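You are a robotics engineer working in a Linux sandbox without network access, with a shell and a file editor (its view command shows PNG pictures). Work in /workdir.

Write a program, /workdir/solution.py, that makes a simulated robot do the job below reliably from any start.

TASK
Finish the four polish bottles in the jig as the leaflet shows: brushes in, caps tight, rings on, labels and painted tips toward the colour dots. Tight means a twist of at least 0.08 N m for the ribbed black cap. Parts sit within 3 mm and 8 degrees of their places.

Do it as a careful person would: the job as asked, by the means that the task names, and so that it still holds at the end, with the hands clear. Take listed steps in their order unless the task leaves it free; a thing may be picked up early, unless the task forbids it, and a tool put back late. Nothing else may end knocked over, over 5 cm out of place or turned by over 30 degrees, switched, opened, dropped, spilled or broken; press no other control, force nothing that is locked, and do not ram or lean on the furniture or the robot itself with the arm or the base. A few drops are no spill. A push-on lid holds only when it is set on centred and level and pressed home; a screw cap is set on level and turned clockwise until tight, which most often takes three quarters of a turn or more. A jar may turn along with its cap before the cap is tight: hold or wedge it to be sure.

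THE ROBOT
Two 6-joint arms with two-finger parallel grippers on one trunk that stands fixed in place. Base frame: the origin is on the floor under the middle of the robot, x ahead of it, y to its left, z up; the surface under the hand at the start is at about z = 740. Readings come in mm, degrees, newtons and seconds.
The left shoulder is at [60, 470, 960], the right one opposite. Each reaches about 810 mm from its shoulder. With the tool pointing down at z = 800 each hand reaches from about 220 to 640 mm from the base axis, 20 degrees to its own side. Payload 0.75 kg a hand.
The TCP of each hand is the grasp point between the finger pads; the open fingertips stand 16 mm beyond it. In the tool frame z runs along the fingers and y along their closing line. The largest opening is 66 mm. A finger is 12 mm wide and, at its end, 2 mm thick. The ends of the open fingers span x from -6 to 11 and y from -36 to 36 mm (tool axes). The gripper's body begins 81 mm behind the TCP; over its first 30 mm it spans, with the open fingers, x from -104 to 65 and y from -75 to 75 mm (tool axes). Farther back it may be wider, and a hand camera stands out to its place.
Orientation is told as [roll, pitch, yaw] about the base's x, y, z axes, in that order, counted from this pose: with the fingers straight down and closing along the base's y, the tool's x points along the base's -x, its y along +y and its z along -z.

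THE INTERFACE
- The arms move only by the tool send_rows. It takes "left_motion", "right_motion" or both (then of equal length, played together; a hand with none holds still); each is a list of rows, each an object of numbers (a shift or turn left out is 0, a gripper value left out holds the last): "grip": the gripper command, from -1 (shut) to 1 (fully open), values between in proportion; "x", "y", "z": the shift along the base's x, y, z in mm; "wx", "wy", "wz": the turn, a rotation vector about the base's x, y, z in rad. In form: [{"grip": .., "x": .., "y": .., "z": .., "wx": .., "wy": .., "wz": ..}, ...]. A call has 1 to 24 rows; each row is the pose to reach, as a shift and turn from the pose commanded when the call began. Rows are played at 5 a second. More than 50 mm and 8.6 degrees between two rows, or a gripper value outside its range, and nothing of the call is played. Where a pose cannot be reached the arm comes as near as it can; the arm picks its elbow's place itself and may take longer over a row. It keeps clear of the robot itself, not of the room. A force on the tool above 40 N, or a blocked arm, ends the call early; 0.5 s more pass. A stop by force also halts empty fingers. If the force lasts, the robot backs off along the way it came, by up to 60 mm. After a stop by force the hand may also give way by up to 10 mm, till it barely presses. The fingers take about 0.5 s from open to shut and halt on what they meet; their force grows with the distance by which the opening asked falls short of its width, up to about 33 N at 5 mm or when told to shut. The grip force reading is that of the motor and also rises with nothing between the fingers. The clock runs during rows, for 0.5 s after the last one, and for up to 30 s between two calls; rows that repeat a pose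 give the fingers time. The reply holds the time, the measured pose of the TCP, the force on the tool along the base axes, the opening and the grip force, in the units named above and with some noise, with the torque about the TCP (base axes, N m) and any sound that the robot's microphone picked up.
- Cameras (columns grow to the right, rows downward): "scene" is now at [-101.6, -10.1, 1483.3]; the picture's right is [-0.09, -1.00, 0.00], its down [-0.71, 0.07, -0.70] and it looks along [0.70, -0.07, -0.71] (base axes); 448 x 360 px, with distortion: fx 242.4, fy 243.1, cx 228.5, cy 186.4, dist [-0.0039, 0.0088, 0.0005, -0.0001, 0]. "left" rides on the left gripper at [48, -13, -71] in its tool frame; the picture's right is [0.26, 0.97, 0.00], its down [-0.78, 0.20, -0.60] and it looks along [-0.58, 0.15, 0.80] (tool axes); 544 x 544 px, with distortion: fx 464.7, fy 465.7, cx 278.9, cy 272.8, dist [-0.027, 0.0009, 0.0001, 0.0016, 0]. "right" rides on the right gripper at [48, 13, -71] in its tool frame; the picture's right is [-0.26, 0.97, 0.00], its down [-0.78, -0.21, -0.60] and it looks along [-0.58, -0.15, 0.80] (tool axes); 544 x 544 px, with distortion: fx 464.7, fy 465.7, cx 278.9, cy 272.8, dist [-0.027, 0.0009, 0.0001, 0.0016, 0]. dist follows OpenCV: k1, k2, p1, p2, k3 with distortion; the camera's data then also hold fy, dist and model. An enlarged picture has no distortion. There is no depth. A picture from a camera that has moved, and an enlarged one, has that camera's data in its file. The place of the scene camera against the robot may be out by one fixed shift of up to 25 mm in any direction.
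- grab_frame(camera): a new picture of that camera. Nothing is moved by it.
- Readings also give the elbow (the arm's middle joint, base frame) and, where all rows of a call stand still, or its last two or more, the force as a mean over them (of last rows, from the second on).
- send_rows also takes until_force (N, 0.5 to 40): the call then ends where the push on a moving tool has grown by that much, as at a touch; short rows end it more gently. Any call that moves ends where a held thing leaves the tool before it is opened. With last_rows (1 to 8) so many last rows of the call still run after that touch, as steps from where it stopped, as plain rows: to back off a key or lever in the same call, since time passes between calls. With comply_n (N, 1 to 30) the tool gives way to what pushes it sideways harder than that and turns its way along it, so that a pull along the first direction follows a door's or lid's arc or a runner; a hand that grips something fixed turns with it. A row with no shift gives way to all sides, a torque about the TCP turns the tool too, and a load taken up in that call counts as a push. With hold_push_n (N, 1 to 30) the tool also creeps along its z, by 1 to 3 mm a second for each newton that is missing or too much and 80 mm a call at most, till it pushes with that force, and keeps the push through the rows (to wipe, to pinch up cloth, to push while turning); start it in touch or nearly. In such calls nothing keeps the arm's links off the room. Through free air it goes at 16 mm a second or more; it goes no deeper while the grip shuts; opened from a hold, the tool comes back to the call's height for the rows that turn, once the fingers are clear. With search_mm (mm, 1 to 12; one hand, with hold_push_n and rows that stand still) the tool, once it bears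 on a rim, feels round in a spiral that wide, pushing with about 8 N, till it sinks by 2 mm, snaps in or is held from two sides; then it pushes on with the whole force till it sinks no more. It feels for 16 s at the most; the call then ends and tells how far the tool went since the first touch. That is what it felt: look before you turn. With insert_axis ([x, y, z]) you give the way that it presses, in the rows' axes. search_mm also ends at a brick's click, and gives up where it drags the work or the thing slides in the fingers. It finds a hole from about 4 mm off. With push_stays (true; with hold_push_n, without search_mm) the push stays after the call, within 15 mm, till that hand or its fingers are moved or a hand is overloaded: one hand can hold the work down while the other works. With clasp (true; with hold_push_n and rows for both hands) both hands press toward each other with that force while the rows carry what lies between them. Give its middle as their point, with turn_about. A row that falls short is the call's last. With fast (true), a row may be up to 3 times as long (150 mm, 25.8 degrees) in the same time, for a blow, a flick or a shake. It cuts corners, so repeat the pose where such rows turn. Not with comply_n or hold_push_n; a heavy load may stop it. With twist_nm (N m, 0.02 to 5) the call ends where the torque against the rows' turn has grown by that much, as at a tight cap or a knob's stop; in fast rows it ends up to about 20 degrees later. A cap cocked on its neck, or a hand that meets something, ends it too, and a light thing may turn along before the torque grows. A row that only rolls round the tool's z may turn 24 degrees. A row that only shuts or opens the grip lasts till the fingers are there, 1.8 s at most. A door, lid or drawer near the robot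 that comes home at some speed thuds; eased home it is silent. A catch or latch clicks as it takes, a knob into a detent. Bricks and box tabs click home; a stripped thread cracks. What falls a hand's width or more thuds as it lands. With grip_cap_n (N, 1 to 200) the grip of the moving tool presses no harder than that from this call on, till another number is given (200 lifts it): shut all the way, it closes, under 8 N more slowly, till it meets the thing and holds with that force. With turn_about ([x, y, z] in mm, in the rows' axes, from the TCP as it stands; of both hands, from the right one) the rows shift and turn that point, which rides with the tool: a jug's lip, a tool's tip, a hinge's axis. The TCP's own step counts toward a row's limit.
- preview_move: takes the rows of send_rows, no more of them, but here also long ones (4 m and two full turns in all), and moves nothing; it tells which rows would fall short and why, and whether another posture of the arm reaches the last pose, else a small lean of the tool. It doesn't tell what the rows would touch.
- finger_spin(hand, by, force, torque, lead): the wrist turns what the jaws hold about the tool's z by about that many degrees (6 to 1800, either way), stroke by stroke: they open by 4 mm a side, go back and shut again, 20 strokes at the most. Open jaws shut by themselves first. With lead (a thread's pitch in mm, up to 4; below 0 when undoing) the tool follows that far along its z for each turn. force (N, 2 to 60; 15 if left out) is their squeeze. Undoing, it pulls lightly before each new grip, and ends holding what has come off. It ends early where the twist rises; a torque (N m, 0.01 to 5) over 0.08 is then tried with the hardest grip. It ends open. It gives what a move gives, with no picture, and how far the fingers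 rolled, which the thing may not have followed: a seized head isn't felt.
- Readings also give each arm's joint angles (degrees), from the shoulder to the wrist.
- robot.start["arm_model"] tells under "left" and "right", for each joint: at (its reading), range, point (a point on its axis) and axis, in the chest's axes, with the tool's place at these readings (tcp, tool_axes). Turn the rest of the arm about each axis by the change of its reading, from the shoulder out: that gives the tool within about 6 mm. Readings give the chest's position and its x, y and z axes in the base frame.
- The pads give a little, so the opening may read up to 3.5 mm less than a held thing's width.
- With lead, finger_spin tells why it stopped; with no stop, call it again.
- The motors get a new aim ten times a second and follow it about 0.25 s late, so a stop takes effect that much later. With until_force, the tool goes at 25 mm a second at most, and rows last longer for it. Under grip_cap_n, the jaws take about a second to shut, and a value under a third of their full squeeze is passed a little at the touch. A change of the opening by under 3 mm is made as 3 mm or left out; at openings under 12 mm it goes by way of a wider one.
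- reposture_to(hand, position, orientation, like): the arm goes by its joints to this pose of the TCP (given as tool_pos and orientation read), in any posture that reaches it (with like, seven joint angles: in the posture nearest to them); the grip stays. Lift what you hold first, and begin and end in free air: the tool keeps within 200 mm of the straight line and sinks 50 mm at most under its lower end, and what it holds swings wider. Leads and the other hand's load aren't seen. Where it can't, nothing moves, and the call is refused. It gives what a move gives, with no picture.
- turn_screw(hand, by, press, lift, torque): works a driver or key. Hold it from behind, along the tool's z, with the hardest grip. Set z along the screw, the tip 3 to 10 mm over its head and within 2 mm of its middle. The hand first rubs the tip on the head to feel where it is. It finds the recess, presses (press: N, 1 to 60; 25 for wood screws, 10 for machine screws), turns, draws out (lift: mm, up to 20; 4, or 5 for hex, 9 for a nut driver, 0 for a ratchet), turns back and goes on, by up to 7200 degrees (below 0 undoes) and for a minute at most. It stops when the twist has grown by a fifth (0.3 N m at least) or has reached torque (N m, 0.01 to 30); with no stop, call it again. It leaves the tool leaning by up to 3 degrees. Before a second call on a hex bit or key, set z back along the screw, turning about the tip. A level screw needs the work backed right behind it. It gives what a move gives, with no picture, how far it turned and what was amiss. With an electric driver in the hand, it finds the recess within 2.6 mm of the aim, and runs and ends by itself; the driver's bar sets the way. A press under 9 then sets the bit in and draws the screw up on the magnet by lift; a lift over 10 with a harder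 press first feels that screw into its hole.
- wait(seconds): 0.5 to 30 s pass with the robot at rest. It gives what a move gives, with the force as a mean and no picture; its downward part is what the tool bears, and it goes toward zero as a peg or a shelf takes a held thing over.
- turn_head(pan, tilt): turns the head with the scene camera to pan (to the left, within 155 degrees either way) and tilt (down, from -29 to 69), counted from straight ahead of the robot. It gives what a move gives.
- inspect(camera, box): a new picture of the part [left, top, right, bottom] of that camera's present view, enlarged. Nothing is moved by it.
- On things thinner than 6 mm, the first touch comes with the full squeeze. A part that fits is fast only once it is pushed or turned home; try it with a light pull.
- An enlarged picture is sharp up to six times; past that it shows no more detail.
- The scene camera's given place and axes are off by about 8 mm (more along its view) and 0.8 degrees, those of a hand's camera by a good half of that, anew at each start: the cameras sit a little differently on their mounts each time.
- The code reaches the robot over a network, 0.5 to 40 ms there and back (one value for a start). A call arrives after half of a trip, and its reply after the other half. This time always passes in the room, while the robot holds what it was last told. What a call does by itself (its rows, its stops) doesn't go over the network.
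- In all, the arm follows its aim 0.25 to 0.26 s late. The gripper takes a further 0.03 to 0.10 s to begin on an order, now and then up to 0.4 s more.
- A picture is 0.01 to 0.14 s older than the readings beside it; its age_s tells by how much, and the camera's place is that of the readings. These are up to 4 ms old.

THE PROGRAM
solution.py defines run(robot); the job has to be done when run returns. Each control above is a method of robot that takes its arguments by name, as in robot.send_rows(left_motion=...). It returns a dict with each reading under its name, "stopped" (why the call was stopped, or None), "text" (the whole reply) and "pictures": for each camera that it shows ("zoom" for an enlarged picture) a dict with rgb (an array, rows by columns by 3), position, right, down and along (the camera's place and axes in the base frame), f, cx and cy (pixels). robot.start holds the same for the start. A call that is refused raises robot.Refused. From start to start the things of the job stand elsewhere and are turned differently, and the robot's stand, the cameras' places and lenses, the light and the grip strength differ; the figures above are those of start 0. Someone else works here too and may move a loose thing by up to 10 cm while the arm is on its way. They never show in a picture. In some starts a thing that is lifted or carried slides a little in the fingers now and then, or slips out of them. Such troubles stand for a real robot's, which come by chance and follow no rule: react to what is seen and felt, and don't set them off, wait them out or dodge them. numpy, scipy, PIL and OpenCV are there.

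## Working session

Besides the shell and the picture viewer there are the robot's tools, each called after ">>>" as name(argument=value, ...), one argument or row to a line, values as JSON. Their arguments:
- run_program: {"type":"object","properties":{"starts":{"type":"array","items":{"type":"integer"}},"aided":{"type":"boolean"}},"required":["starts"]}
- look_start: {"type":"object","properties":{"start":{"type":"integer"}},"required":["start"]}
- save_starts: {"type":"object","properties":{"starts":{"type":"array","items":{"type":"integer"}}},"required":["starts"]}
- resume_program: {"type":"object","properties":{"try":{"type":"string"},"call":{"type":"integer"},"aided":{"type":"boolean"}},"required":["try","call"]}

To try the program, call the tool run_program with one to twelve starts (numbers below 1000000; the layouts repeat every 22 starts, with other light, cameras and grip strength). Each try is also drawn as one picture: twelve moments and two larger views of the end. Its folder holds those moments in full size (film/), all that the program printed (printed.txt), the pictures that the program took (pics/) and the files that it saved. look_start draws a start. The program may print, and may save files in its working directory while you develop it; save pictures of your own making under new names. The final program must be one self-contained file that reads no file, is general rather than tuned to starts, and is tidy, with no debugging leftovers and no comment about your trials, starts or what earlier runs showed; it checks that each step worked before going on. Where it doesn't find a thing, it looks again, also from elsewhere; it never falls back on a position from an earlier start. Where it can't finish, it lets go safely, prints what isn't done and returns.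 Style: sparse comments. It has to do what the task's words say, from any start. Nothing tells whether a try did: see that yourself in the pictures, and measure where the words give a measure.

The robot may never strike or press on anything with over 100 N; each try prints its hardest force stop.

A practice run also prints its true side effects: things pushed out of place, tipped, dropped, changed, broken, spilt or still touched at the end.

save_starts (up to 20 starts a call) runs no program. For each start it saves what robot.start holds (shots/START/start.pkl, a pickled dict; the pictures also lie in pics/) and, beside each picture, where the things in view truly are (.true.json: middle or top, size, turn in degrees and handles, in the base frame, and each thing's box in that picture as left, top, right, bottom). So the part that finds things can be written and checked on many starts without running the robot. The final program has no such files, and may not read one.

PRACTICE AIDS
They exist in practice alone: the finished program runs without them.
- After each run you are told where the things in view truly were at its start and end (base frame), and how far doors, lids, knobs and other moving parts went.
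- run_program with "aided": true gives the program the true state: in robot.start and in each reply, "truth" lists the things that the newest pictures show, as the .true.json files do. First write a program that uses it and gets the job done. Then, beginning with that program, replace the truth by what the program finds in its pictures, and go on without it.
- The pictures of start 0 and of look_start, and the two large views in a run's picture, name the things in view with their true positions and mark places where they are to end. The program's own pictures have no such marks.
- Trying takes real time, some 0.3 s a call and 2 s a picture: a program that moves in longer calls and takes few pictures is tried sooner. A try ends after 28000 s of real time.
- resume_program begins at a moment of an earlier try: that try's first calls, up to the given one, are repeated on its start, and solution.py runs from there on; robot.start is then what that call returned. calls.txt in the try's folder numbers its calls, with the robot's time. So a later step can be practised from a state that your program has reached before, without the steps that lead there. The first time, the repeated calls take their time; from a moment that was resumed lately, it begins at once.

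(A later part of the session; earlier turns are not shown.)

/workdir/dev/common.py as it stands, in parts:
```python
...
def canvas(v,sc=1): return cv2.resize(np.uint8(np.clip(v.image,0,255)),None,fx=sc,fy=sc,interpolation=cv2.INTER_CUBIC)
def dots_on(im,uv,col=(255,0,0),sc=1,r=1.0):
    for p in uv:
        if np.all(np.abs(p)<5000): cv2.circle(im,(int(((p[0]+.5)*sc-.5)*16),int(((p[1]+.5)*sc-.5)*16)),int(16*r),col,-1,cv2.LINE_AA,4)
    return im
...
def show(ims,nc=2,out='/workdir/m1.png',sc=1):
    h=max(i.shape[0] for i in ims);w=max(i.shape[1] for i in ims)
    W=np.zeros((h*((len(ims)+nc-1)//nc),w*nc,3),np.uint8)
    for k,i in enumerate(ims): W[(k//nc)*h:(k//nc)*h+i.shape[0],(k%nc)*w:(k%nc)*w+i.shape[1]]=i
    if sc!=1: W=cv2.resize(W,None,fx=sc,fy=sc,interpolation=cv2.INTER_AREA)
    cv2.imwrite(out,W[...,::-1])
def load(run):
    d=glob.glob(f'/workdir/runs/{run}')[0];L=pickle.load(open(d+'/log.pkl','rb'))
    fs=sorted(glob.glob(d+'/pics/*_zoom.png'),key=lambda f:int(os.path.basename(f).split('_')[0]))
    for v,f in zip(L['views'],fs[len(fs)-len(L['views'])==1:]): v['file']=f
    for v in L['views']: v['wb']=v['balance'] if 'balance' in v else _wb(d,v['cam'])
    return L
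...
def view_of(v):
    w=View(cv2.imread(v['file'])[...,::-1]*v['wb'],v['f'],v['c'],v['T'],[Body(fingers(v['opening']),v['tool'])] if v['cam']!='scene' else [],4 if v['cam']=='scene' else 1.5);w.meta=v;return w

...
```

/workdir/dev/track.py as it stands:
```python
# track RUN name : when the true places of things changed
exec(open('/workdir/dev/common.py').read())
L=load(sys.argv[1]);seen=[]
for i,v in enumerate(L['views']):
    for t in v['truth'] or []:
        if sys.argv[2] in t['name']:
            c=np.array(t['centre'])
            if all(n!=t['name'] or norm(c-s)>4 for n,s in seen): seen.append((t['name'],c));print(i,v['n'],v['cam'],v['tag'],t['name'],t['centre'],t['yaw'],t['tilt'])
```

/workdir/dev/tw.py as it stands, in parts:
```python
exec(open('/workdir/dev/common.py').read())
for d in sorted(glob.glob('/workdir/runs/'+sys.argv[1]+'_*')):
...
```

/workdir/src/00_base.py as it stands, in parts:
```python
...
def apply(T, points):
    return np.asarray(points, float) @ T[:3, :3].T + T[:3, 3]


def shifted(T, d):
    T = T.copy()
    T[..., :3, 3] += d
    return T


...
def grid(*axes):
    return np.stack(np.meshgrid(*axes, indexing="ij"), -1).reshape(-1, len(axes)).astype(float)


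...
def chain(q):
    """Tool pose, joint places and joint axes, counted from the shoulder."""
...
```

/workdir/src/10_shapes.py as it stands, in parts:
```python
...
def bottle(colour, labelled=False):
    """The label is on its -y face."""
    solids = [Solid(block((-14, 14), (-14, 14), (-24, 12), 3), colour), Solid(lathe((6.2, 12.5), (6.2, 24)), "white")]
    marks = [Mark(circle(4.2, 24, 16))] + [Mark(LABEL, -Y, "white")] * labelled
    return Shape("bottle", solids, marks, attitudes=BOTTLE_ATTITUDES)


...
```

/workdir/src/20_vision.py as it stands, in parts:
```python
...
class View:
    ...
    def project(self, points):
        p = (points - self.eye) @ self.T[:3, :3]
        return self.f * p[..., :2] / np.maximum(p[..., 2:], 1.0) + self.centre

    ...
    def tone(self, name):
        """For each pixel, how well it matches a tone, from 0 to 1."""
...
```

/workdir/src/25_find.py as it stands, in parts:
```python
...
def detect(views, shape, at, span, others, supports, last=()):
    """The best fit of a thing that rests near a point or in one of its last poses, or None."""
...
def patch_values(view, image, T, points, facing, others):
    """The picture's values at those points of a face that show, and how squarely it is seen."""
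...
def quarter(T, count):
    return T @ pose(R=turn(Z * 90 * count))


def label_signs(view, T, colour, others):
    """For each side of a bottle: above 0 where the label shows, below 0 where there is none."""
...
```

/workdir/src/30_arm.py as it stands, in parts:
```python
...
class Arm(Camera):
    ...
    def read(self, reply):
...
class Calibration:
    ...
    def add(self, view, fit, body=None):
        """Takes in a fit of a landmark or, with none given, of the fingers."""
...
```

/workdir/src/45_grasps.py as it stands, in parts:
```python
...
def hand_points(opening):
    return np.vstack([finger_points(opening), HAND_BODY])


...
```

View /workdir/m1.png

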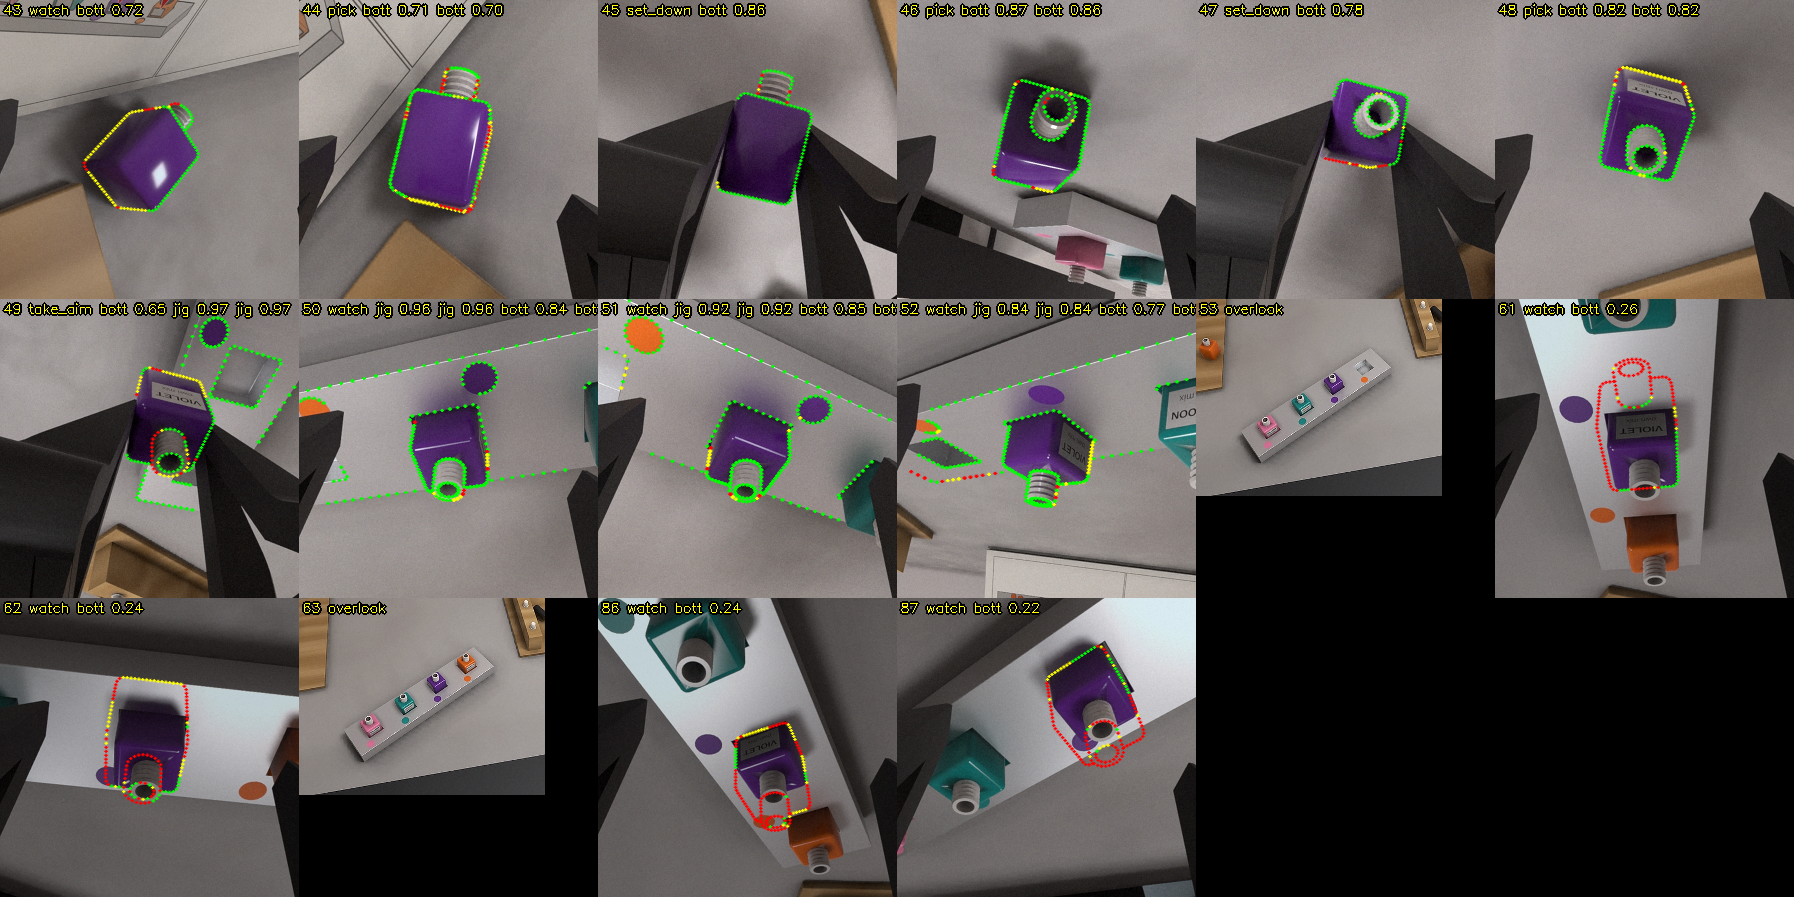

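```bash
cd /workdir && cat > /tmp/a.py <<'E'
exec(open('/workdir/dev/common.py').read())
L=load('036_start8')
vs=[view_of(L['views'][i]) for i in (43,42,41)]
sh=bottle('purple')
fit=detect(vs,sh,np.array([711.6,204.2,754.]),8,[],[])
print(fit.score,fit.T)
ims=[]
for v,T in zip(vs,fit.poses):
    print(label_signs(v,T,'purple',[]))
    im=canvas(v)
    for k in range(4):
        r=[patch_values(v, v.tone(t), quarter(T, k), grid(range(-8, 9, 2), [-14], h), -Y, []) for t,h in (('purple',range(-4, 6)), ('purple',range(-19, -9)),('white',range(-4,6)))]
        print('   ',k,np.round(r,2).tolist())
        if r[0][1]>0: dots_on(im,v.project(apply(quarter(T,k),grid(range(-8, 9, 2), [-14], range(-4, 6,3)))),[(255,0,0),(0,255,0),(0,0,255),(255,255,0)][k])
    ims+=[im,np.uint8(np.dstack([v.tone('purple')]*3)*255)]
show(ims[::2]+ims[1::2],3)
E
python3 /tmp/a.py
```

```text
0.7179258507566587 [[ -0.     0.89   0.45 711.65]
 [  0.     0.45  -0.89 204.19]
 [ -1.     0.    -0.   754.12]
 [  0.     0.     0.     1.  ]]
[ 0.    0.    0.52 -1.  ]
    0 [[0.0, 0.0], [0.0, 0.0], [0.0, 0.0]]
    1 [[0.0, 0.0], [0.0, 0.0], [0.0, 0.0]]
    2 [[0.03, 0.52], [0.72, 0.56], [0.0, 0.52]]
    3 [[1.0, 1.0], [1.0, 1.0], [0.0, 1.0]]
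[ 0.    0.    0.57 -1.  ]
    0 [[0.0, 0.0], [0.0, 0.0], [0.0, 0.0]]
    1 [[0.0, 0.0], [0.0, 0.0], [0.0, 0.0]]
    2 [[0.14, 0.57], [0.78, 0.62], [0.0, 0.57]]
    3 [[1.0, 1.0], [1.0, 1.0], [0.0, 1.0]]
[-1.  0.  0. -1.]
    0 [[1.0, 1.0], [1.0, 1.0], [0.0, 1.0]]
    1 [[0.0, 0.0], [0.0, 0.0], [0.0, 0.0]]
    2 [[0.0, 0.0], [0.0, 0.0], [0.0, 0.0]]
    3 [[1.0, 1.0], [1.0, 1.0], [0.0, 1.0]]
```

View /workdir/m1.png

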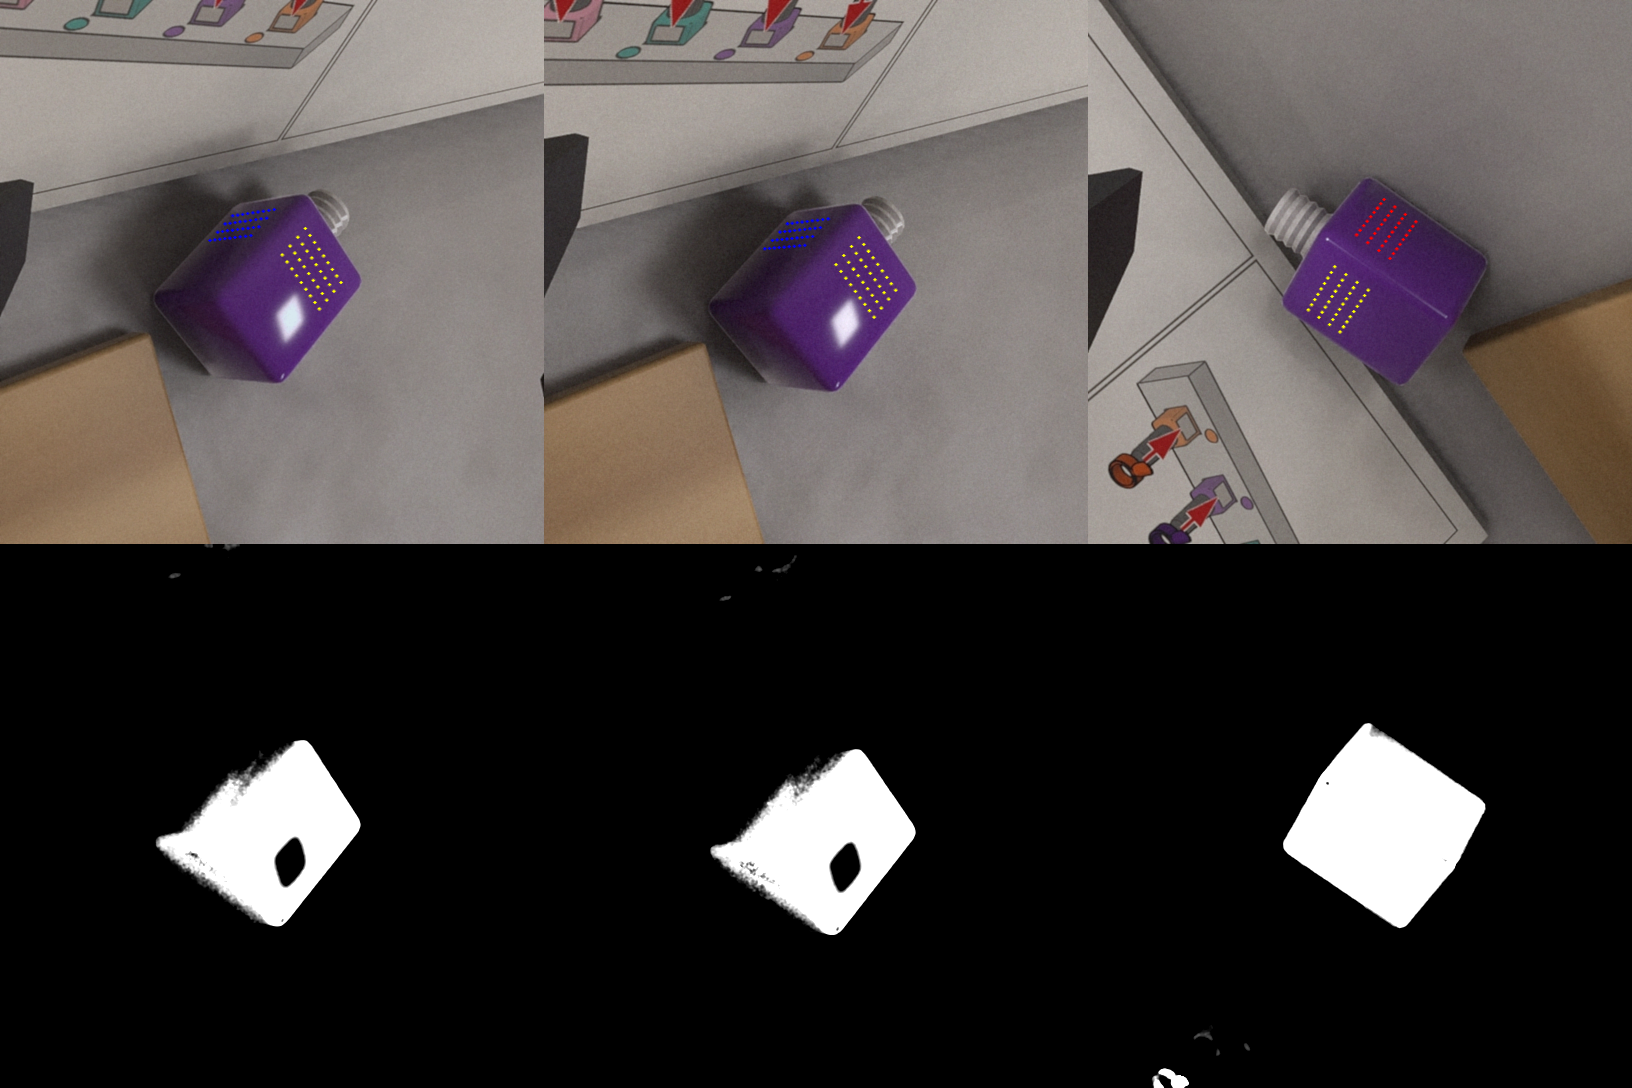

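```bash
cd /workdir && ./ln 036_start8 805 975 | grep -v find_jig | cut -c1-230 | head -70; grep "stopped" runs/036_start8/log.txt runs/036_start13/log.txt | cut -c1-400 | grep -v TROUBLE
```

```text
[809 1335s v342] locate whi-brush (475.8,-207.1,777.3) yaw -0 tilt 0.3 views 2 oriented True [([477.0, -209.0, 778.0], -90.0, 0)]
[809 1335s v342] plan whi-brush right final True cost 3.5 w 9.0 open 25 tilt 18/18 to (313.7,129.8,784.4) yaw 45 tilt 0.0
[817 1349s v343] pick whi-brush (475.9,-207.6,777.9) yaw -2 tilt 0.3 opening 7.5 held [-0.86 -0. -0.09]
[819 1353s v344] sight_load 0.75 n58 [ 0.4 0.2 0.2 -0.3 -0.9 0.2] 
[834 1371s v344] lower short 0.8 miss [-0.2 -1.6 -0.8 -0.3 0.2 -0.1] F [-0.7, -1.8, 8.7]
[840 1384s v345] confirm OK whi-brush 0 [([315.0, 128.0, 785.0], -44.0, 0)] jig [([366.0, 33.0, 752.0], -60.0, 0)]
[846 1397s v347] locate whi-brush (542.0,-208.1,778.1) yaw 0 tilt 0.1 views 2 oriented True [([543.0, -209.0, 778.0], -90.0, 0)]
[846 1397s v347] plan whi-brush right final True cost 1.3 w 9.0 open 25 tilt 9/9 to (349.9,67.2,784.4) yaw 30 tilt 0.0
[855 1413s v348] pick whi-brush (541.9,-207.8,777.7) yaw 1 tilt 0.4 opening 7.5 held [ 1.86 0. -0.52]
[857 1416s v349] sight_load 0.74 n52 [ 0.2 -0.2 -0.1 0.7 -2.8 -0.1] 
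[866 1430s v349] lower short 39.0 miss [ 1.3 -3.5 -39. -0.9 0.1 0.1] F [6.9, 14.5, 4.6]
[869 1433s v350] sight_load 0.78 n52 [ 0.1 0.1 -0.2 -0.4 -0. -0. ] 
[875 1443s v350] settle 5 [0.5 1.7 3.8 0.7 0. 0.1]
[878 1446s v350] lower short 35.2 miss [ 1.2 -2.1 -35.2 -0.4 0. 0.1] F [-3.1, -9.1, -1.4]
[881 1450s v351] sight_load 0.78 n52 [-0. 0.1 -0. -0.2 0. -0. ] 
[889 1461s v351] lower short 18.6 miss [ 0.2 -2.4 -18.6 -0.6 0.2 0.3] F [4.8, 8.9, 0.0]
[890 1462s v351] TROUBLE advance ['brush', 1] the brush does not go in
[895 1473s v354] sight_load 0.78 n53 [-0.1 0.1 -0. -0.1 -0.6 -0. ] 
[906 1488s v354] lower short 14.3 miss [ -0.1 -0.8 -14.3 -0.4 0.2 0.4] F [-2.3, -6.1, -2.0]
[909 1491s v355] sight_load 0.78 n53 [ 0. -0. -0. -0. 0.1 -0. ] 
[922 1509s v355] lower short 9.5 miss [ 1.7 -0.2 -9.5 -0.3 -0. 0.3] F [-4.5, -6.5, -1.7]
[925 1513s v356] sight_load 0.77 n52 [-0.2 -0. 0.2 -0.1 -0.3 -0. ] 
[927 1516s v356] TROUBLE advance ['brush', 1] out of reach
[930 1521s v358] TROUBLE advance ['brush', 1] the brush cannot be put there with this grasp
[932 1521s v360] TROUBLE advance ['brush', 1] the brush cannot be put there with this grasp
[934 1521s v362] TROUBLE advance ['brush', 1] the brush cannot be put there with this grasp
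[936 1521s v364] TROUBLE advance ['brush', 1] the brush cannot be put there with this grasp
[938 1521s v366] TROUBLE advance ['brush', 1] the brush cannot be put there with this grasp
[940 1521s v368] TROUBLE advance ['brush', 1] the brush cannot be put there with this grasp
[942 1521s v370] TROUBLE advance ['brush', 1] the brush cannot be put there with this grasp
[944 1521s v372] TROUBLE advance ['brush', 1] the brush cannot be put there with this grasp
[946 1521s v374] TROUBLE advance ['brush', 1] the brush cannot be put there with this grasp
[948 1521s v376] TROUBLE advance ['brush', 1] the brush cannot be put there with this grasp
[950 1521s v378] TROUBLE advance ['brush', 3] the brush cannot be put there with this grasp
[954 1528s v381] sight_load 0.70 n52 [ 0.2 -0. 2.2 0.1 -0. -0. ] 
[970 1548s v381] lower short 1.2 miss [-0. -1.8 -1.2 -0.1 0.1 0.1] F [1.6, 2.5, 13.6]
runs/036_start8/log.txt:[646 1064s v259] stopped: stopped in row 12 (left hand): the arm was blocked (hand on something outside); the commanded pose is now the measured one
runs/036_start8/log.txt:[720 1182s v298] stopped: stopped in row 14 (left hand): the arm was blocked; the commanded pose is now the measured one
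runs/036_start8/log.txt:[801 1321s v338] stopped: stopped in row 13 (left hand): the arm was blocked (hand on something outside); the commanded pose is now the measured one
runs/036_start13/log.txt:[1253 1905s v133] stopped: stopped in row 23 (left hand): the arm was blocked; the commanded pose is now the measured one
runs/036_start13/log.txt:[1358 2064s v192] stopped: stopped in row 3 (left hand): the arm was blocked; the commanded pose is now the measured one
```

```bash
cd /workdir && cat > /tmp/a.py <<'E'
exec(open('/workdir/dev/common.py').read())
L=load('036_start8')
for n,o,r in L['moves']:
    if 856<=n<=928:
        m=o.get('right_motion')
        if m: print(n,[round(m[k],1) for k in 'xyz'],r['right_tool_pos'],r['right_joint angles'],r['right_contact_force'])
print()
for run,ns in (('036_start8',(646,720,801)),('036_start13',(1253,1358))):
  L=load(run)
  for n,o,r in L['moves']:
    if any(k-3<=n<=k for k in ns):
        m=o.get('left_motion')
        if m: print(n,[round(m[k],1) for k in ('x','y','z','wx','wy','wz')],r['left_tool_pos'],r['left_orientation'],r['left_joint angles'],r['left_contact_force'],bool(r.get('stopped')))
E
python3 /tmp/a.py
```

```text
856 [-213.9, 288.7, -2.9] [335.5, 91.1, 874.2] [65.0, 61.0, 0.0, 25.8, -3.5, 83.4, 2.5] [-2.3, -4.8, 1.7]
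858 [21.3, -16.6, -1.7] [353.1, 74.8, 868.1] [62.4, 63.1, 0.0, 22.5, -2.0, 87.2, 0.6] [2.4, 6.0, 1.5]
859 [-6.3, 4.3, 0.1] [351.0, 75.2, 854.8] [62.6, 64.1, 0.0, 23.0, -2.2, 86.5, 0.4] [8.4, 15.2, -2.0]
860 [0.4, 0.3, 2.0] [351.3, 74.6, 856.0] [62.4, 64.1, 0.0, 22.7, -1.7, 86.9, 0.0] [3.9, 4.3, -3.5]
861 [0.3, 0.7, 1.3] [350.9, 74.4, 854.5] [62.6, 64.7, 0.0, 21.7, -2.3, 87.5, 0.5] [0.0, -2.2, -4.1]
862 [0.4, 0.9, 2.2] [352.5, 76.7, 859.1] [62.5, 64.7, 0.0, 21.0, -2.1, 87.4, 0.5] [8.3, 14.8, -1.7]
863 [-0.5, -0.6, -0.7] [351.5, 75.7, 862.0] [62.6, 63.7, 0.0, 22.4, -2.3, 87.0, 0.6] [-2.9, -6.1, -2.4]
864 [0.0, -0.0, -4.0] [351.1, 77.9, 860.9] [62.7, 63.7, 0.0, 22.7, -2.0, 86.3, 0.6] [6.4, 10.5, 0.1]
865 [0.0, 0.1, -5.0] [349.9, 77.7, 854.2] [62.7, 63.2, 0.0, 25.0, -1.7, 84.7, 0.6] [8.5, 17.1, 0.7]
866 [0.9, -1.1, -6.7] [350.1, 78.3, 854.2] [62.7, 62.4, 0.0, 26.6, -1.8, 83.3, 0.6] [6.9, 14.5, 4.6]
867 [4.8, -2.8, 11.7] [351.3, 76.4, 868.3] [62.6, 63.3, 0.0, 22.0, -1.9, 87.5, 0.4] [-7.5, -11.6, -0.4]
868 [14.2, -17.8, -2.4] [368.9, 59.6, 871.5] [60.2, 59.7, 0.0, 28.4, -1.5, 85.0, -1.8] [0.3, 0.8, 2.0]
870 [-20.9, 20.1, 1.7] [350.5, 76.3, 868.5] [62.7, 64.8, 0.0, 19.0, -2.3, 89.4, 0.3] [-5.1, -12.4, 0.6]
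871 [1.0, 1.0, -0.1] [351.9, 75.6, 855.0] [62.7, 64.4, 0.0, 22.3, -2.7, 86.7, 0.9] [9.9, 16.9, -2.3]
872 [-0.1, 0.3, 2.0] [351.6, 75.5, 856.5] [62.7, 63.8, 0.0, 23.1, -2.7, 86.4, 0.8] [9.5, 16.7, -1.6]
873 [0.1, 0.4, 1.1] [352.7, 77.8, 867.1] [62.7, 64.9, 0.0, 19.1, -2.4, 88.6, 0.6] [4.0, 7.8, 1.1]
874 [-0.5, -1.0, -5.4] [350.6, 73.8, 849.5] [62.7, 64.2, 0.0, 23.5, -2.5, 86.3, 0.9] [-0.1, -1.6, -4.1]
875 [0.8, 1.4, 5.3] [351.3, 75.0, 854.4] [62.8, 64.5, 0.0, 22.1, -2.8, 87.0, 0.8] [3.3, 6.6, -3.3]
876 [0.3, 0.7, -4.0] [351.5, 78.1, 853.7] [62.8, 64.4, 0.0, 22.5, -2.4, 85.9, 0.8] [8.9, 16.1, -1.6]
877 [0.0, 0.1, -4.6] [351.1, 77.6, 849.7] [62.8, 63.7, 0.0, 24.7, -2.4, 84.4, 0.8] [6.8, 12.4, -2.1]
878 [0.0, 0.1, -4.0] [350.6, 77.8, 850.5] [62.8, 63.6, 0.0, 24.9, -2.3, 84.4, 0.8] [-3.1, -9.1, -1.4]
879 [5.7, -3.8, 16.4] [351.5, 77.4, 871.3] [62.7, 64.4, 0.0, 19.3, -2.2, 88.9, 0.5] [-4.9, -9.1, -1.5]
880 [15.2, -18.7, -5.5] [370.5, 58.5, 868.8] [60.3, 59.8, 0.0, 28.8, -2.3, 84.6, -1.3] [0.6, 2.1, 0.6]
882 [-23.5, 21.1, 4.5] [349.7, 77.9, 875.2] [62.9, 66.2, 0.0, 14.9, -2.4, 91.7, 0.4] [-3.5, -6.0, 1.5]
883 [1.7, -0.8, -6.7] [351.6, 74.9, 853.4] [62.7, 63.7, 0.0, 23.9, -2.6, 85.8, 0.9] [9.0, 17.3, -0.9]
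884 [-0.0, 0.4, 3.0] [351.9, 75.7, 856.0] [62.8, 64.2, 0.0, 22.4, -2.8, 86.7, 0.8] [8.7, 15.8, -1.4]
885 [-0.2, -0.0, -4.0] [351.2, 74.8, 852.3] [62.8, 63.3, 0.0, 25.1, -2.8, 85.0, 0.9] [9.6, 18.7, -0.6]
886 [0.2, 0.5, -6.0] [351.2, 75.5, 847.0] [62.8, 63.2, 0.0, 26.2, -2.7, 83.7, 1.0] [9.0, 18.8, -1.4]
887 [0.1, 0.1, -7.0] [350.8, 75.1, 839.6] [62.8, 62.9, 0.0, 28.3, -2.7, 82.1, 1.1] [0.6, 1.9, -2.8]
888 [0.3, 0.3, -7.4] [350.9, 77.0, 835.2] [62.8, 62.9, 0.0, 29.2, -2.5, 80.6, 1.1] [8.0, 16.9, -1.0]
889 [0.0, 0.1, -4.3] [351.0, 77.4, 834.0] [62.8, 62.8, 0.0, 29.5, -2.5, 80.2, 1.1] [4.8, 8.9, 0.0]
890 [-1.3, -1.9, 31.0] [350.0, 76.7, 872.6] [62.8, 63.2, 0.0, 21.4, -2.3, 88.1, 0.9] [-7.3, -13.5, 0.4]
891 [-45.7, -535.3, 48.2] [303.6, -453.4, 930.1] [5.8, -16.4, 0.0, 133.2, -2.6, 62.2, -6.8] [6.4, 1.2, 0.6]
894 [61.6, 518.7, -49.9] [365.6, 59.0, 871.9] [60.7, 59.8, 0.0, 28.2, -2.3, 85.7, -1.2] [-7.6, -16.7, -1.3]
896 [-8.9, 10.7, -2.3] [356.6, 70.7, 869.8] [62.2, 64.1, 0.0, 20.0, -2.8, 89.5, -0.4] [-5.8, -11.6, -0.9]
897 [-5.4, 6.5, -1.5] [353.4, 73.2, 852.4] [62.5, 66.8, 0.0, 17.9, -2.8, 89.7, 1.0] [3.1, 2.5, -3.3]
898 [-1.1, 1.7, 3.4] [350.6, 76.8, 860.2] [62.9, 68.3, 0.0, 13.6, -2.7, 92.0, 0.7] [0.2, -1.7, -1.8]
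899 [0.8, -0.3, -0.9] [351.5, 76.7, 855.9] [62.8, 65.9, 0.0, 19.2, -2.6, 88.5, 0.8] [7.8, 12.6, -2.3]
900 [0.0, -0.5, 1.3] [352.1, 76.5, 856.7] [62.7, 67.7, 0.0, 15.3, -2.7, 90.8, 0.5] [4.5, 7.0, -3.2]
901 [-0.3, -0.2, -4.0] [351.6, 75.7, 853.3] [62.8, 65.4, 0.0, 20.6, -2.7, 87.8, 0.7] [8.7, 14.9, -2.6]
902 [0.0, 0.2, -6.0] [351.7, 76.0, 847.4] [62.8, 65.3, 0.0, 21.9, -2.7, 86.5, 0.8] [8.3, 16.5, -2.1]
903 [-0.1, 0.0, -7.3] [351.4, 76.4, 839.9] [62.8, 65.2, 0.0, 23.6, -2.7, 85.0, 0.8] [9.3, 17.4, -2.3]
904 [0.1, -0.2, -7.5] [350.7, 75.3, 833.0] [62.8, 64.4, 0.0, 26.6, -2.7, 82.8, 1.0] [9.7, 18.4, -2.1]
905 [0.4, 0.4, -7.0] [351.5, 76.4, 830.4] [62.8, 64.2, 0.0, 27.4, -2.7, 81.7, 1.0] [8.0, 14.1, -1.2]
906 [0.1, 0.1, -2.5] [351.4, 76.5, 829.5] [62.8, 64.2, 0.0, 27.7, -2.7, 81.5, 1.0] [-2.3, -6.1, -2.0]
907 [-1.2, -1.4, 27.8] [350.6, 75.7, 862.2] [62.8, 64.8, 0.0, 20.1, -2.6, 88.6, 0.8] [-4.8, -10.2, -0.6]
908 [22.5, -17.4, 22.9] [370.4, 60.3, 873.8] [60.4, 61.6, 0.0, 24.3, -2.4, 87.6, -1.2] [9.1, 16.5, -1.7]
910 [-19.1, 12.7, -18.9] [353.3, 71.5, 869.1] [62.4, 62.9, 0.0, 22.5, -2.6, 88.1, 0.1] [-6.2, -13.8, -0.8]
911 [-1.8, 5.4, -0.8] [352.2, 75.2, 857.3] [62.7, 68.4, 0.0, 13.8, -2.7, 92.0, 0.5] [0.2, -1.5, -1.3]
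912 [-0.1, 0.5, 0.4] [351.5, 75.1, 852.1] [62.7, 68.5, 0.0, 14.5, -2.6, 91.4, 0.9] [2.0, 0.6, -3.5]
913 [0.4, 0.5, 3.5] [353.2, 76.5, 856.9] [62.7, 67.5, 0.0, 15.6, -2.8, 90.4, 0.7] [1.7, 0.9, -3.2]
914 [-0.8, -0.4, 0.6] [352.4, 76.7, 857.7] [62.8, 67.3, 0.0, 16.0, -2.9, 90.3, 0.9] [4.2, 8.5, -2.9]
915 [-0.3, -0.5, 0.1] [351.1, 76.0, 858.2] [62.8, 67.1, 0.0, 16.2, -2.8, 90.6, 0.7] [3.5, 5.7, -2.3]
916 [0.4, -0.0, -4.0] [350.7, 76.9, 855.1] [62.9, 65.5, 0.0, 20.0, -2.6, 88.1, 0.7] [6.4, 12.8, -1.8]
917 [0.6, -0.6, -6.0] [350.2, 76.3, 850.2] [62.9, 64.7, 0.0, 22.7, -2.6, 86.3, 0.7] [4.7, 9.8, -1.8]
918 [0.9, -0.3, -6.0] [350.8, 76.0, 841.7] [62.9, 64.2, 0.0, 25.2, -2.8, 84.1, 1.0] [9.1, 17.9, -1.2]
919 [0.6, -0.1, -8.7] [351.1, 76.1, 836.5] [62.9, 63.9, 0.0, 26.9, -2.8, 82.6, 1.1] [1.9, 2.6, -1.5]
920 [0.0, 0.0, -4.9] [351.0, 76.2, 830.6] [62.9, 63.9, 0.0, 28.0, -2.8, 81.4, 1.1] [10.5, 17.4, -1.5]
921 [0.4, -0.2, -5.9] [350.4, 76.1, 824.8] [62.9, 63.8, 0.0, 29.2, -2.7, 80.3, 1.1] [9.1, 18.3, -1.8]
922 [0.7, -0.2, -4.9] [350.2, 75.8, 824.5] [62.9, 63.8, 0.0, 29.3, -2.6, 80.3, 1.1] [-4.5, -6.5, -1.7]
923 [-3.4, 0.5, 32.9] [350.5, 77.6, 865.0] [62.9, 64.1, 0.0, 21.1, -2.5, 87.7, 0.8] [-1.5, -1.6, 0.9]
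924 [22.9, -19.0, 20.0] [370.8, 57.8, 868.3] [60.3, 61.2, 0.0, 26.1, -2.5, 86.6, -0.9] [2.9, 5.1, -3.7]
926 [-20.2, 14.2, -14.5] [354.8, 71.8, 871.0] [62.4, 65.6, 0.0, 16.7, -2.8, 91.4, 0.3] [-4.4, -8.0, 1.3]
927 [-4.0, 5.3, -2.6] [353.0, 73.0, 852.6] [62.7, 65.3, 0.0, 20.9, -3.2, 88.0, 0.7] [8.5, 14.6, -3.3]
928 [-47.2, -535.1, 52.5] [302.3, -453.1, 929.7] [5.7, -16.8, 0.0, 133.6, -2.4, 61.8, -7.2] [6.6, 2.1, 0.2]

644 [282.8, -74.2, 16.6, 0.4, -0.8, 0.1] [540.2, 414.7, 909.2] [-0.2, -12.6, -36.8] [3.7, 22.1, 0.0, 89.6, 8.3, 58.1, -37.0] [-9.3, 1.9, -0.1] False
646 [-194.5, 215.5, -17.2, -0.6, 0.7, 0.2] [405.1, 534.8, 902.7] [-38.2, 7.5, -35.3] [-19.6, 28.0, 0.0, 89.5, 15.9, 98.1, -55.2] [-1.7, -15.6, 7.8] True
718 [137.0, 4.3, -3.7, -0.3, 0.1, 0.3] [377.3, 392.0, 896.4] [-35.9, -3.4, 25.1] [-5.3, -3.5, 0.0, 136.6, 51.7, 43.1, -19.3] [-5.9, -1.7, 1.5] False
720 [-199.7, 83.8, -1.6, -0.5, 0.4, -0.2] [198.0, 464.2, 918.1] [-50.6, 25.2, 5.9] [-41.0, -3.5, 0.0, 143.6, 28.4, 89.2, -36.8] [0.2, -1.3, 1.4] True
799 [244.7, -32.2, -17.4, -0.1, -0.2, -0.5] [541.0, 414.7, 907.6] [-0.6, -12.3, -36.5] [3.6, 22.7, 0.0, 89.1, 8.4, 58.5, -36.7] [-8.9, -0.5, 0.9] False
801 [-203.7, 203.6, -3.4, -0.2, 0.3, -0.4] [375.5, 561.5, 905.0] [-19.8, -10.0, -63.4] [-22.6, 13.9, 0.0, 105.3, 10.8, 80.3, -91.5] [-7.4, -3.3, 0.7] True
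1251 [276.0, 342.0, 1.7, 0.0, 0.1, 1.1] [595.9, 309.9, 865.1] [3.1, -13.3, 79.2] [21.1, 54.1, 0.0, 41.3, -12.5, 90.1, 101.1] [-10.5, 3.7, -0.9] False
1253 [13.3, 182.2, -33.8, -1.2, 0.2, 1.0] [614.6, 449.4, 851.4] [42.5, 39.3, 149.8] [-14.8, 56.1, 0.0, 55.9, 54.2, 85.5, 105.6] [2.1, 0.1, -2.4] True
1355 [196.1, -59.3, -80.3, -0.4, -0.2, 0.5] [491.7, 391.9, 852.8] [-19.3, -12.4, 20.4] [4.6, 16.6, 0.0, 113.6, 23.4, 32.6, 4.9] [-8.6, 0.6, 2.3] False
1357 [80.2, 103.7, 12.2, -1.2, 1.2, 1.9] [574.9, 471.8, 866.3] [42.0, 40.1, 170.7] [-18.6, 37.2, 0.0, 90.4, 64.8, 64.4, 99.0] [-11.5, -9.3, 4.3] False
1358 [0.8, 1.0, -25.3, 0.0, -0.0, -0.0] [575.0, 470.2, 853.3] [42.9, 39.7, 171.3] [-18.6, 39.1, 0.0, 90.1, 65.7, 64.1, 98.0] [3.0, 0.6, -4.4] True
```

```bash
cd /workdir && cat > /tmp/a.py <<'E'
exec(open('/workdir/dev/common.py').read())
import glob
for d in sorted(glob.glob('/workdir/runs/03[0-6]_start*')):
    try: L=pickle.load(open(d+'/log.pkl','rb'))
    except Exception: continue
    top=(0,)
    for n,o,r in L.get('moves',[]):
        if 'left_motion' not in o: continue
        told=np.array(r['left_joint angles'])[[0,1,3,4,5,6]]*(-1,1,1,-1,1,-1)
        T,places,_=chain(told); T=shifted(T,(60,470,960)); P=apply(T,hand_points(66)); i=P[:,1].argmax()
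        if r.get('stopped'): print('   STOP',n,'hand',P[i],'local',hand_points(66)[i],'wrist',places[3]+(60,470,960),'elbow',places[2]+(60,470,960),'minx',P[P[:,0].argmin()],'maxx',P[P[:,0].argmax()],'minz',P[P[:,2].argmin()],told)
        else: top=max(top,(round(P[i,1]),n,round(P[i,0]),round(P[i,2]),round(places[3][1]+470)))
    print(os.path.basename(d),top)
E
python3 /tmp/a.py; python3 - <<'E'
import cv2,numpy as np
ims=[cv2.imread(f'/workdir/runs/036_start{s}/pics/000_scene.png') for s in (8,13,18,5)]
cv2.imwrite('/workdir/m1.png',cv2.resize(np.vstack([np.hstack(ims[:2]),np.hstack(ims[2:])]),None,fx=1.7,fy=1.7,interpolation=cv2.INTER_CUBIC))
E
```

```text
030_start1 (533, 601, 287, 1037, 453)
031_start1 (160, 618, 412, 935, 87)
032_start1 (536, 2012, 290, 1037, 455)
032_start13 (658, 1494, 491, 970, 611)
033_start1 (566, 1204, 651, 928, 467)
033_start13 (573, 1595, 601, 979, 531)
   STOP 51 hand [449.5  105.43 847.69] local [ 30.  78. -78.] wrist [413.93  26.64 967.36] elbow [ 238.05  246.95 1069.97] minx [331.52   3.36 847.11] maxx [507.79 -40.24 906.83] minz [381.9   11.71 751.75] [-51.4  57.7  52.3   0.1  73.   -2.3]
033_start18 (620, 152, 523, 874, 568)
033_start3 (621, 1210, 613, 936, 584)
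   STOP 756 hand [457.94 274.88 915.21] local [   0.   42. -210.] wrist [474.94 235.24 912.12] elbow [ 286.8   341.68 1120.14] minx [305.87 152.23 801.07] maxx [512.78 224.05 894.43] minz [446.53 237.59 760.19] [-29.5  47.2  86.7 -51.2  82.5 -37.8]
034_start13 (577, 1412, 595, 1013, 535)
035_start0 (595, 1238, 595, 968, 554)
035_start18 (689, 149, 609, 1004, 649)
035_start2 (535, 1350, 288, 1032, 455)
035_start4 (631, 192, 633, 916, 595)
   STOP 1253 hand [603.32 645.66 937.05] local [ -29.7  -29.7 -210. ] wrist [601.78 613.14 965.51] elbow [ 332.85  542.09 1077.9 ] minx [508.61 601.66 875.33] maxx [687.66 534.74 874.56] minz [551.62 587.6  821.55] [  14.8   56.1   55.9  -54.2   85.5 -105.6]
   STOP 1358 hand [522.46 654.55 949.47] local [  -0.  -42. -210.] wrist [503.46 619.24 965.65] elbow [ 283.12  545.09 1155.26] minx [421.19 574.1  875.42] maxx [616.5  532.69 922.  ] minz [466.63 576.19 821.83] [ 18.6  39.1  90.1 -65.7  64.1 -98. ]
036_start13 (654, 1357, 521, 964, 619)
036_start18 (682, 160, 489, 964, 641)
036_start5 (646, 1225, 579, 936, 613)
036_start6 (571, 226, 639, 974, 534)
036_start7 (660, 1171, 577, 934, 626)
   STOP 646 hand [ 484.99  666.19 1052.09] local [  29.7   29.7 -210. ] wrist [ 492.9   624.15 1058.4 ] elbow [ 242.21  534.88 1196.93] minx [370.21 586.89 982.68] maxx [572.29 552.4  984.27] minz [412.63 551.19 868.73] [ 19.6  28.   89.5 -15.9  98.1  55.2]
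   STOP 720 hand [ 221.81  656.57 1009.49] local [   0.   42. -210.] wrist [ 236.27  623.23 1032.93] elbow [  91.04  496.98 1263.08] minx [139.77 529.96 968.4 ] maxx [339.96 574.07 971.46] minz [183.02 472.57 883.91] [ 41.   -3.5 143.6 -28.4  89.2  36.8]
   STOP 801 hand [392.38 660.97 977.41] local [  68.   27. -100.] wrist [ 421.67  620.55 1090.55] elbow [ 179.9   519.91 1236.91] minx [312.83 582.34 998.41] maxx [ 483.1   512.93 1050.67] minz [398.74 577.01 877.51] [ 22.6  13.9 105.3 -10.8  80.3  91.5]
036_start8 (624, 640, 367, 1022, 583)
```

View /workdir/m1.png

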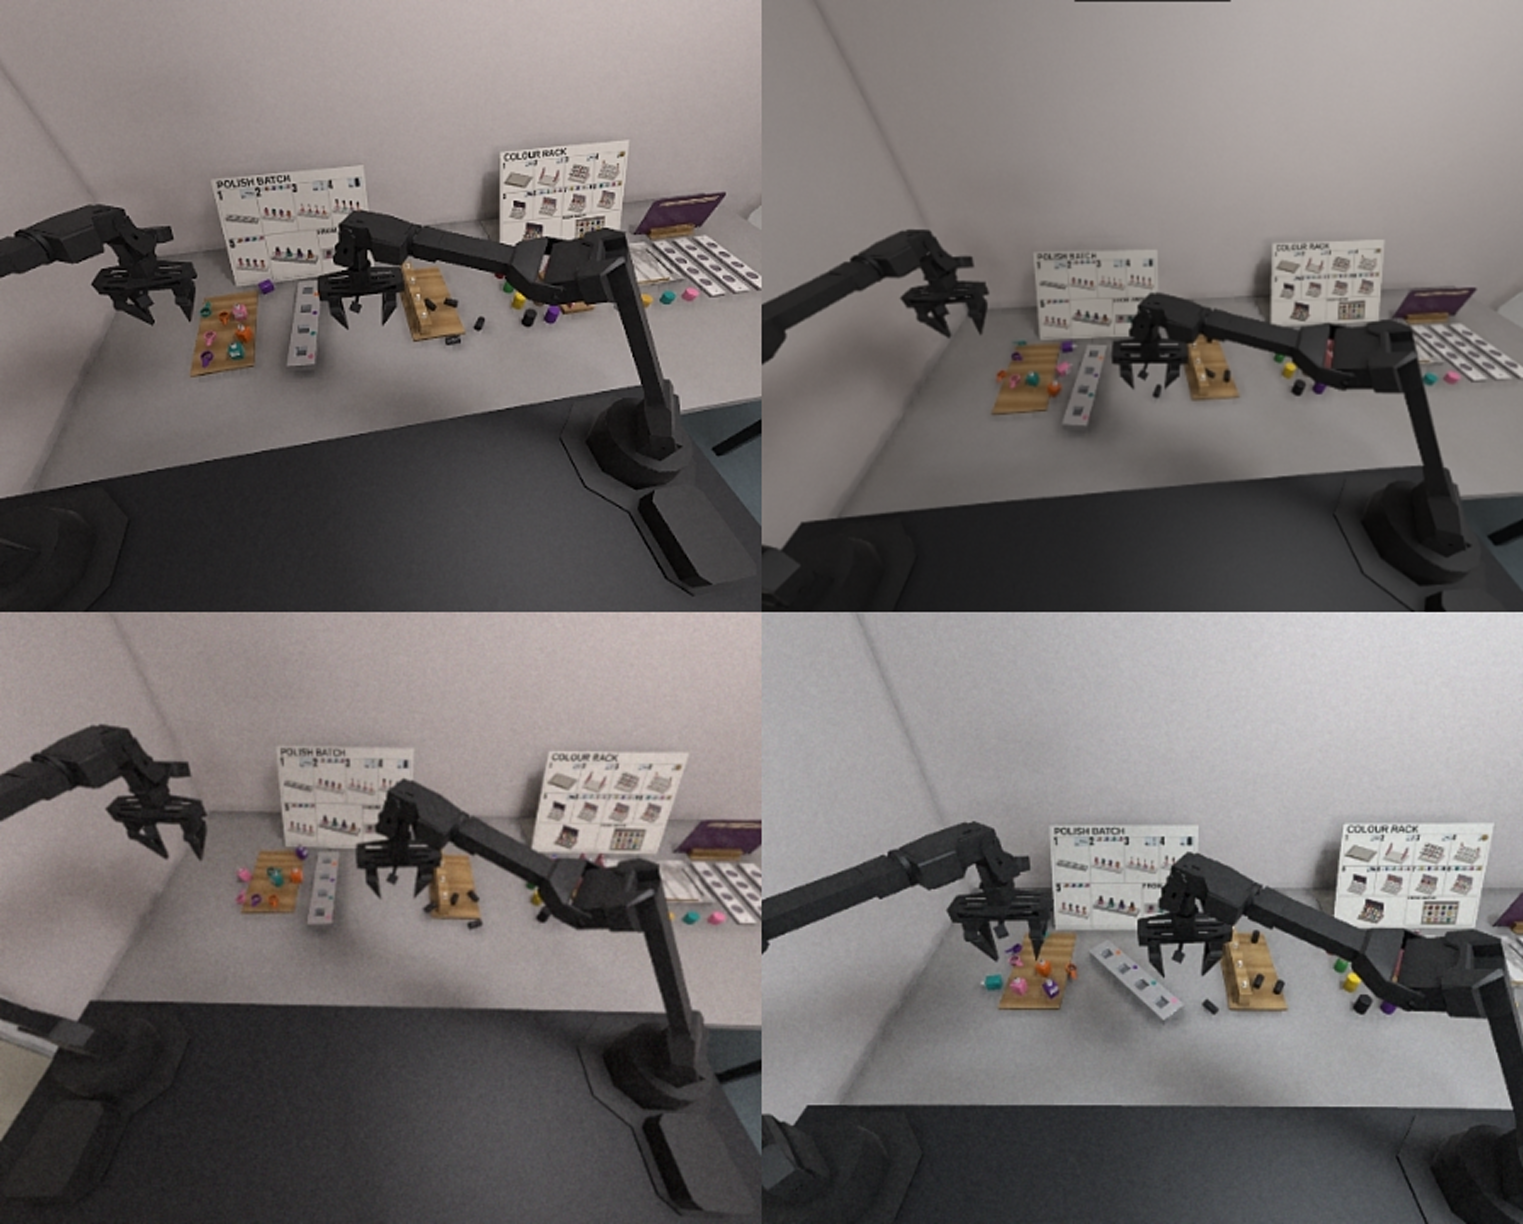

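```bash
cd /workdir && python3 dev/track.py 036_start13 "teal swatch" | head; grep -n "tea-ring" runs/036_start13/log.txt | cut -c1-200; ./ln 036_start13 1200 1290 | cut -c1-200; ./vw 036_start13 121,122,133,136-138 3 0.8; python3 - <<'E'
import json,glob
out=set()
for f in glob.glob('/workdir/shots/*/pics/*scene.true.json'):
    T=json.load(open(f)); T=T if isinstance(T,list) else T.get('things',T)
    out.add(tuple((t['name'][:6],tuple(t['centre'][:2])) for t in T if 'board' in t['name']))
for o in sorted(out): print(o)
E
```

```text
0 3 scene overlook teal swatch ring [717.0, 377.0, 751.0] 170.0 29
53 262 left set_down teal swatch ring [731.0, 373.0, 749.0] 165.0 20
156:[1210 1835s v123] locate tea-ring (731.1,363.4,749.1) yaw 165 tilt 18.4 views 2 oriented True [([731.0, 373.0, 749.0], 164.0, 19)]
[1204 1820s v121] confirm OK pin-ring 0 [([316.0, -129.0, 790.0], 63.0, 0)] jig [([360.0, -29.0, 752.0], 63.0, 0)]
[1210 1835s v123] locate tea-ring (731.1,363.4,749.1) yaw 165 tilt 18.4 views 2 oriented True [([731.0, 373.0, 749.0], 164.0, 19)]
[1210 1835s v123] TROUBLE advance ['ring', 1] no way to grasp the ring
[1213 1840s v125] find_jig (362.6,-28.9,765.0) yaw 63 tilt 0.0 remote 8 [([360.0, -29.0, 752.0], 63.0, 0)]
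[1213 1840s v125] TROUBLE advance ['ring', 1] no way to grasp the ring
[1215 1840s v127] find_jig (362.5,-28.9,765.0) yaw 63 tilt 0.0 remote 8 [([360.0, -29.0, 752.0], 63.0, 0)]
[1220 1852s v129] locate pur-ring (658.6,369.5,753.2) yaw -41 tilt 0.2 views 2 oriented True [([649.0, 360.0, 753.0], -41.0, 0)]
[1220 1852s v129] plan pur-ring left final True cost 3.4 w 28.0 open 44 tilt 9/9 to (376.3,4.5,790.0) yaw 63 tilt 0.0
[1228 1867s v130] pick pur-ring (658.3,369.5,754.0) yaw -41 tilt 0.4 opening 27.0 held [-0.4 0. -0.52]
[1230 1872s v131] sight_load 0.83 n104 [-0.3 0. 0.2 -0.1 -0.5 -0. ] 
[1244 1887s v131] lower short -0.0 miss [-1.7 0.3 0. 0.3 0.4 -0.2] F [5.4, -8.3, 7.7]
[1250 1896s v132] confirm OK pur-ring 2 [([383.0, 1.0, 790.0], 64.0, 0)] jig [([360.0, -29.0, 752.0], 63.0, 0)]
[1253 1905s v133] stopped: stopped in row 23 (left hand): the arm was blocked; the commanded pose is now the measured one
[1253 1905s v133] TROUBLE advance ['ring', 3] the left arm was stopped: stopped in row 23 (left hand): the arm was blocked; the commanded pose is now the measured one
[1257 1913s v135] find_jig (362.5,-29.0,765.0) yaw 63 tilt 0.0 remote 8 [([360.0, -29.0, 752.0], 63.0, 0)]
[1265 1932s v139] TROUBLE advance ['ring', 3] the ring is not where it was seen
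[1270 1943s v141] find_jig (362.6,-28.9,765.0) yaw 63 tilt 0.0 remote 8 [([360.0, -29.0, 752.0], 63.0, 0)]
[1270 1943s v141] TROUBLE advance ['ring', 1] no way to grasp the ring
[1272 1943s v143] find_jig (362.6,-28.9,765.0) yaw 63 tilt 0.0 remote 8 [([360.0, -29.0, 752.0], 63.0, 0)]
[1275 1943s v146] find_boards (587.3,315.6,748.0) yaw -180 tilt 0.0 | (579.0,-243.6,748.8) yaw -0 tilt 0.0 racked 0
[1286 1949s v156] survey missing [('ring', 'orange', 1)]
()
(('bottle', (576.0, 310.0)),)
(('bottle', (576.0, 310.0)), ('brush ', (576.0, -245.0)))
(('brush ', (576.0, -245.0)),)
```

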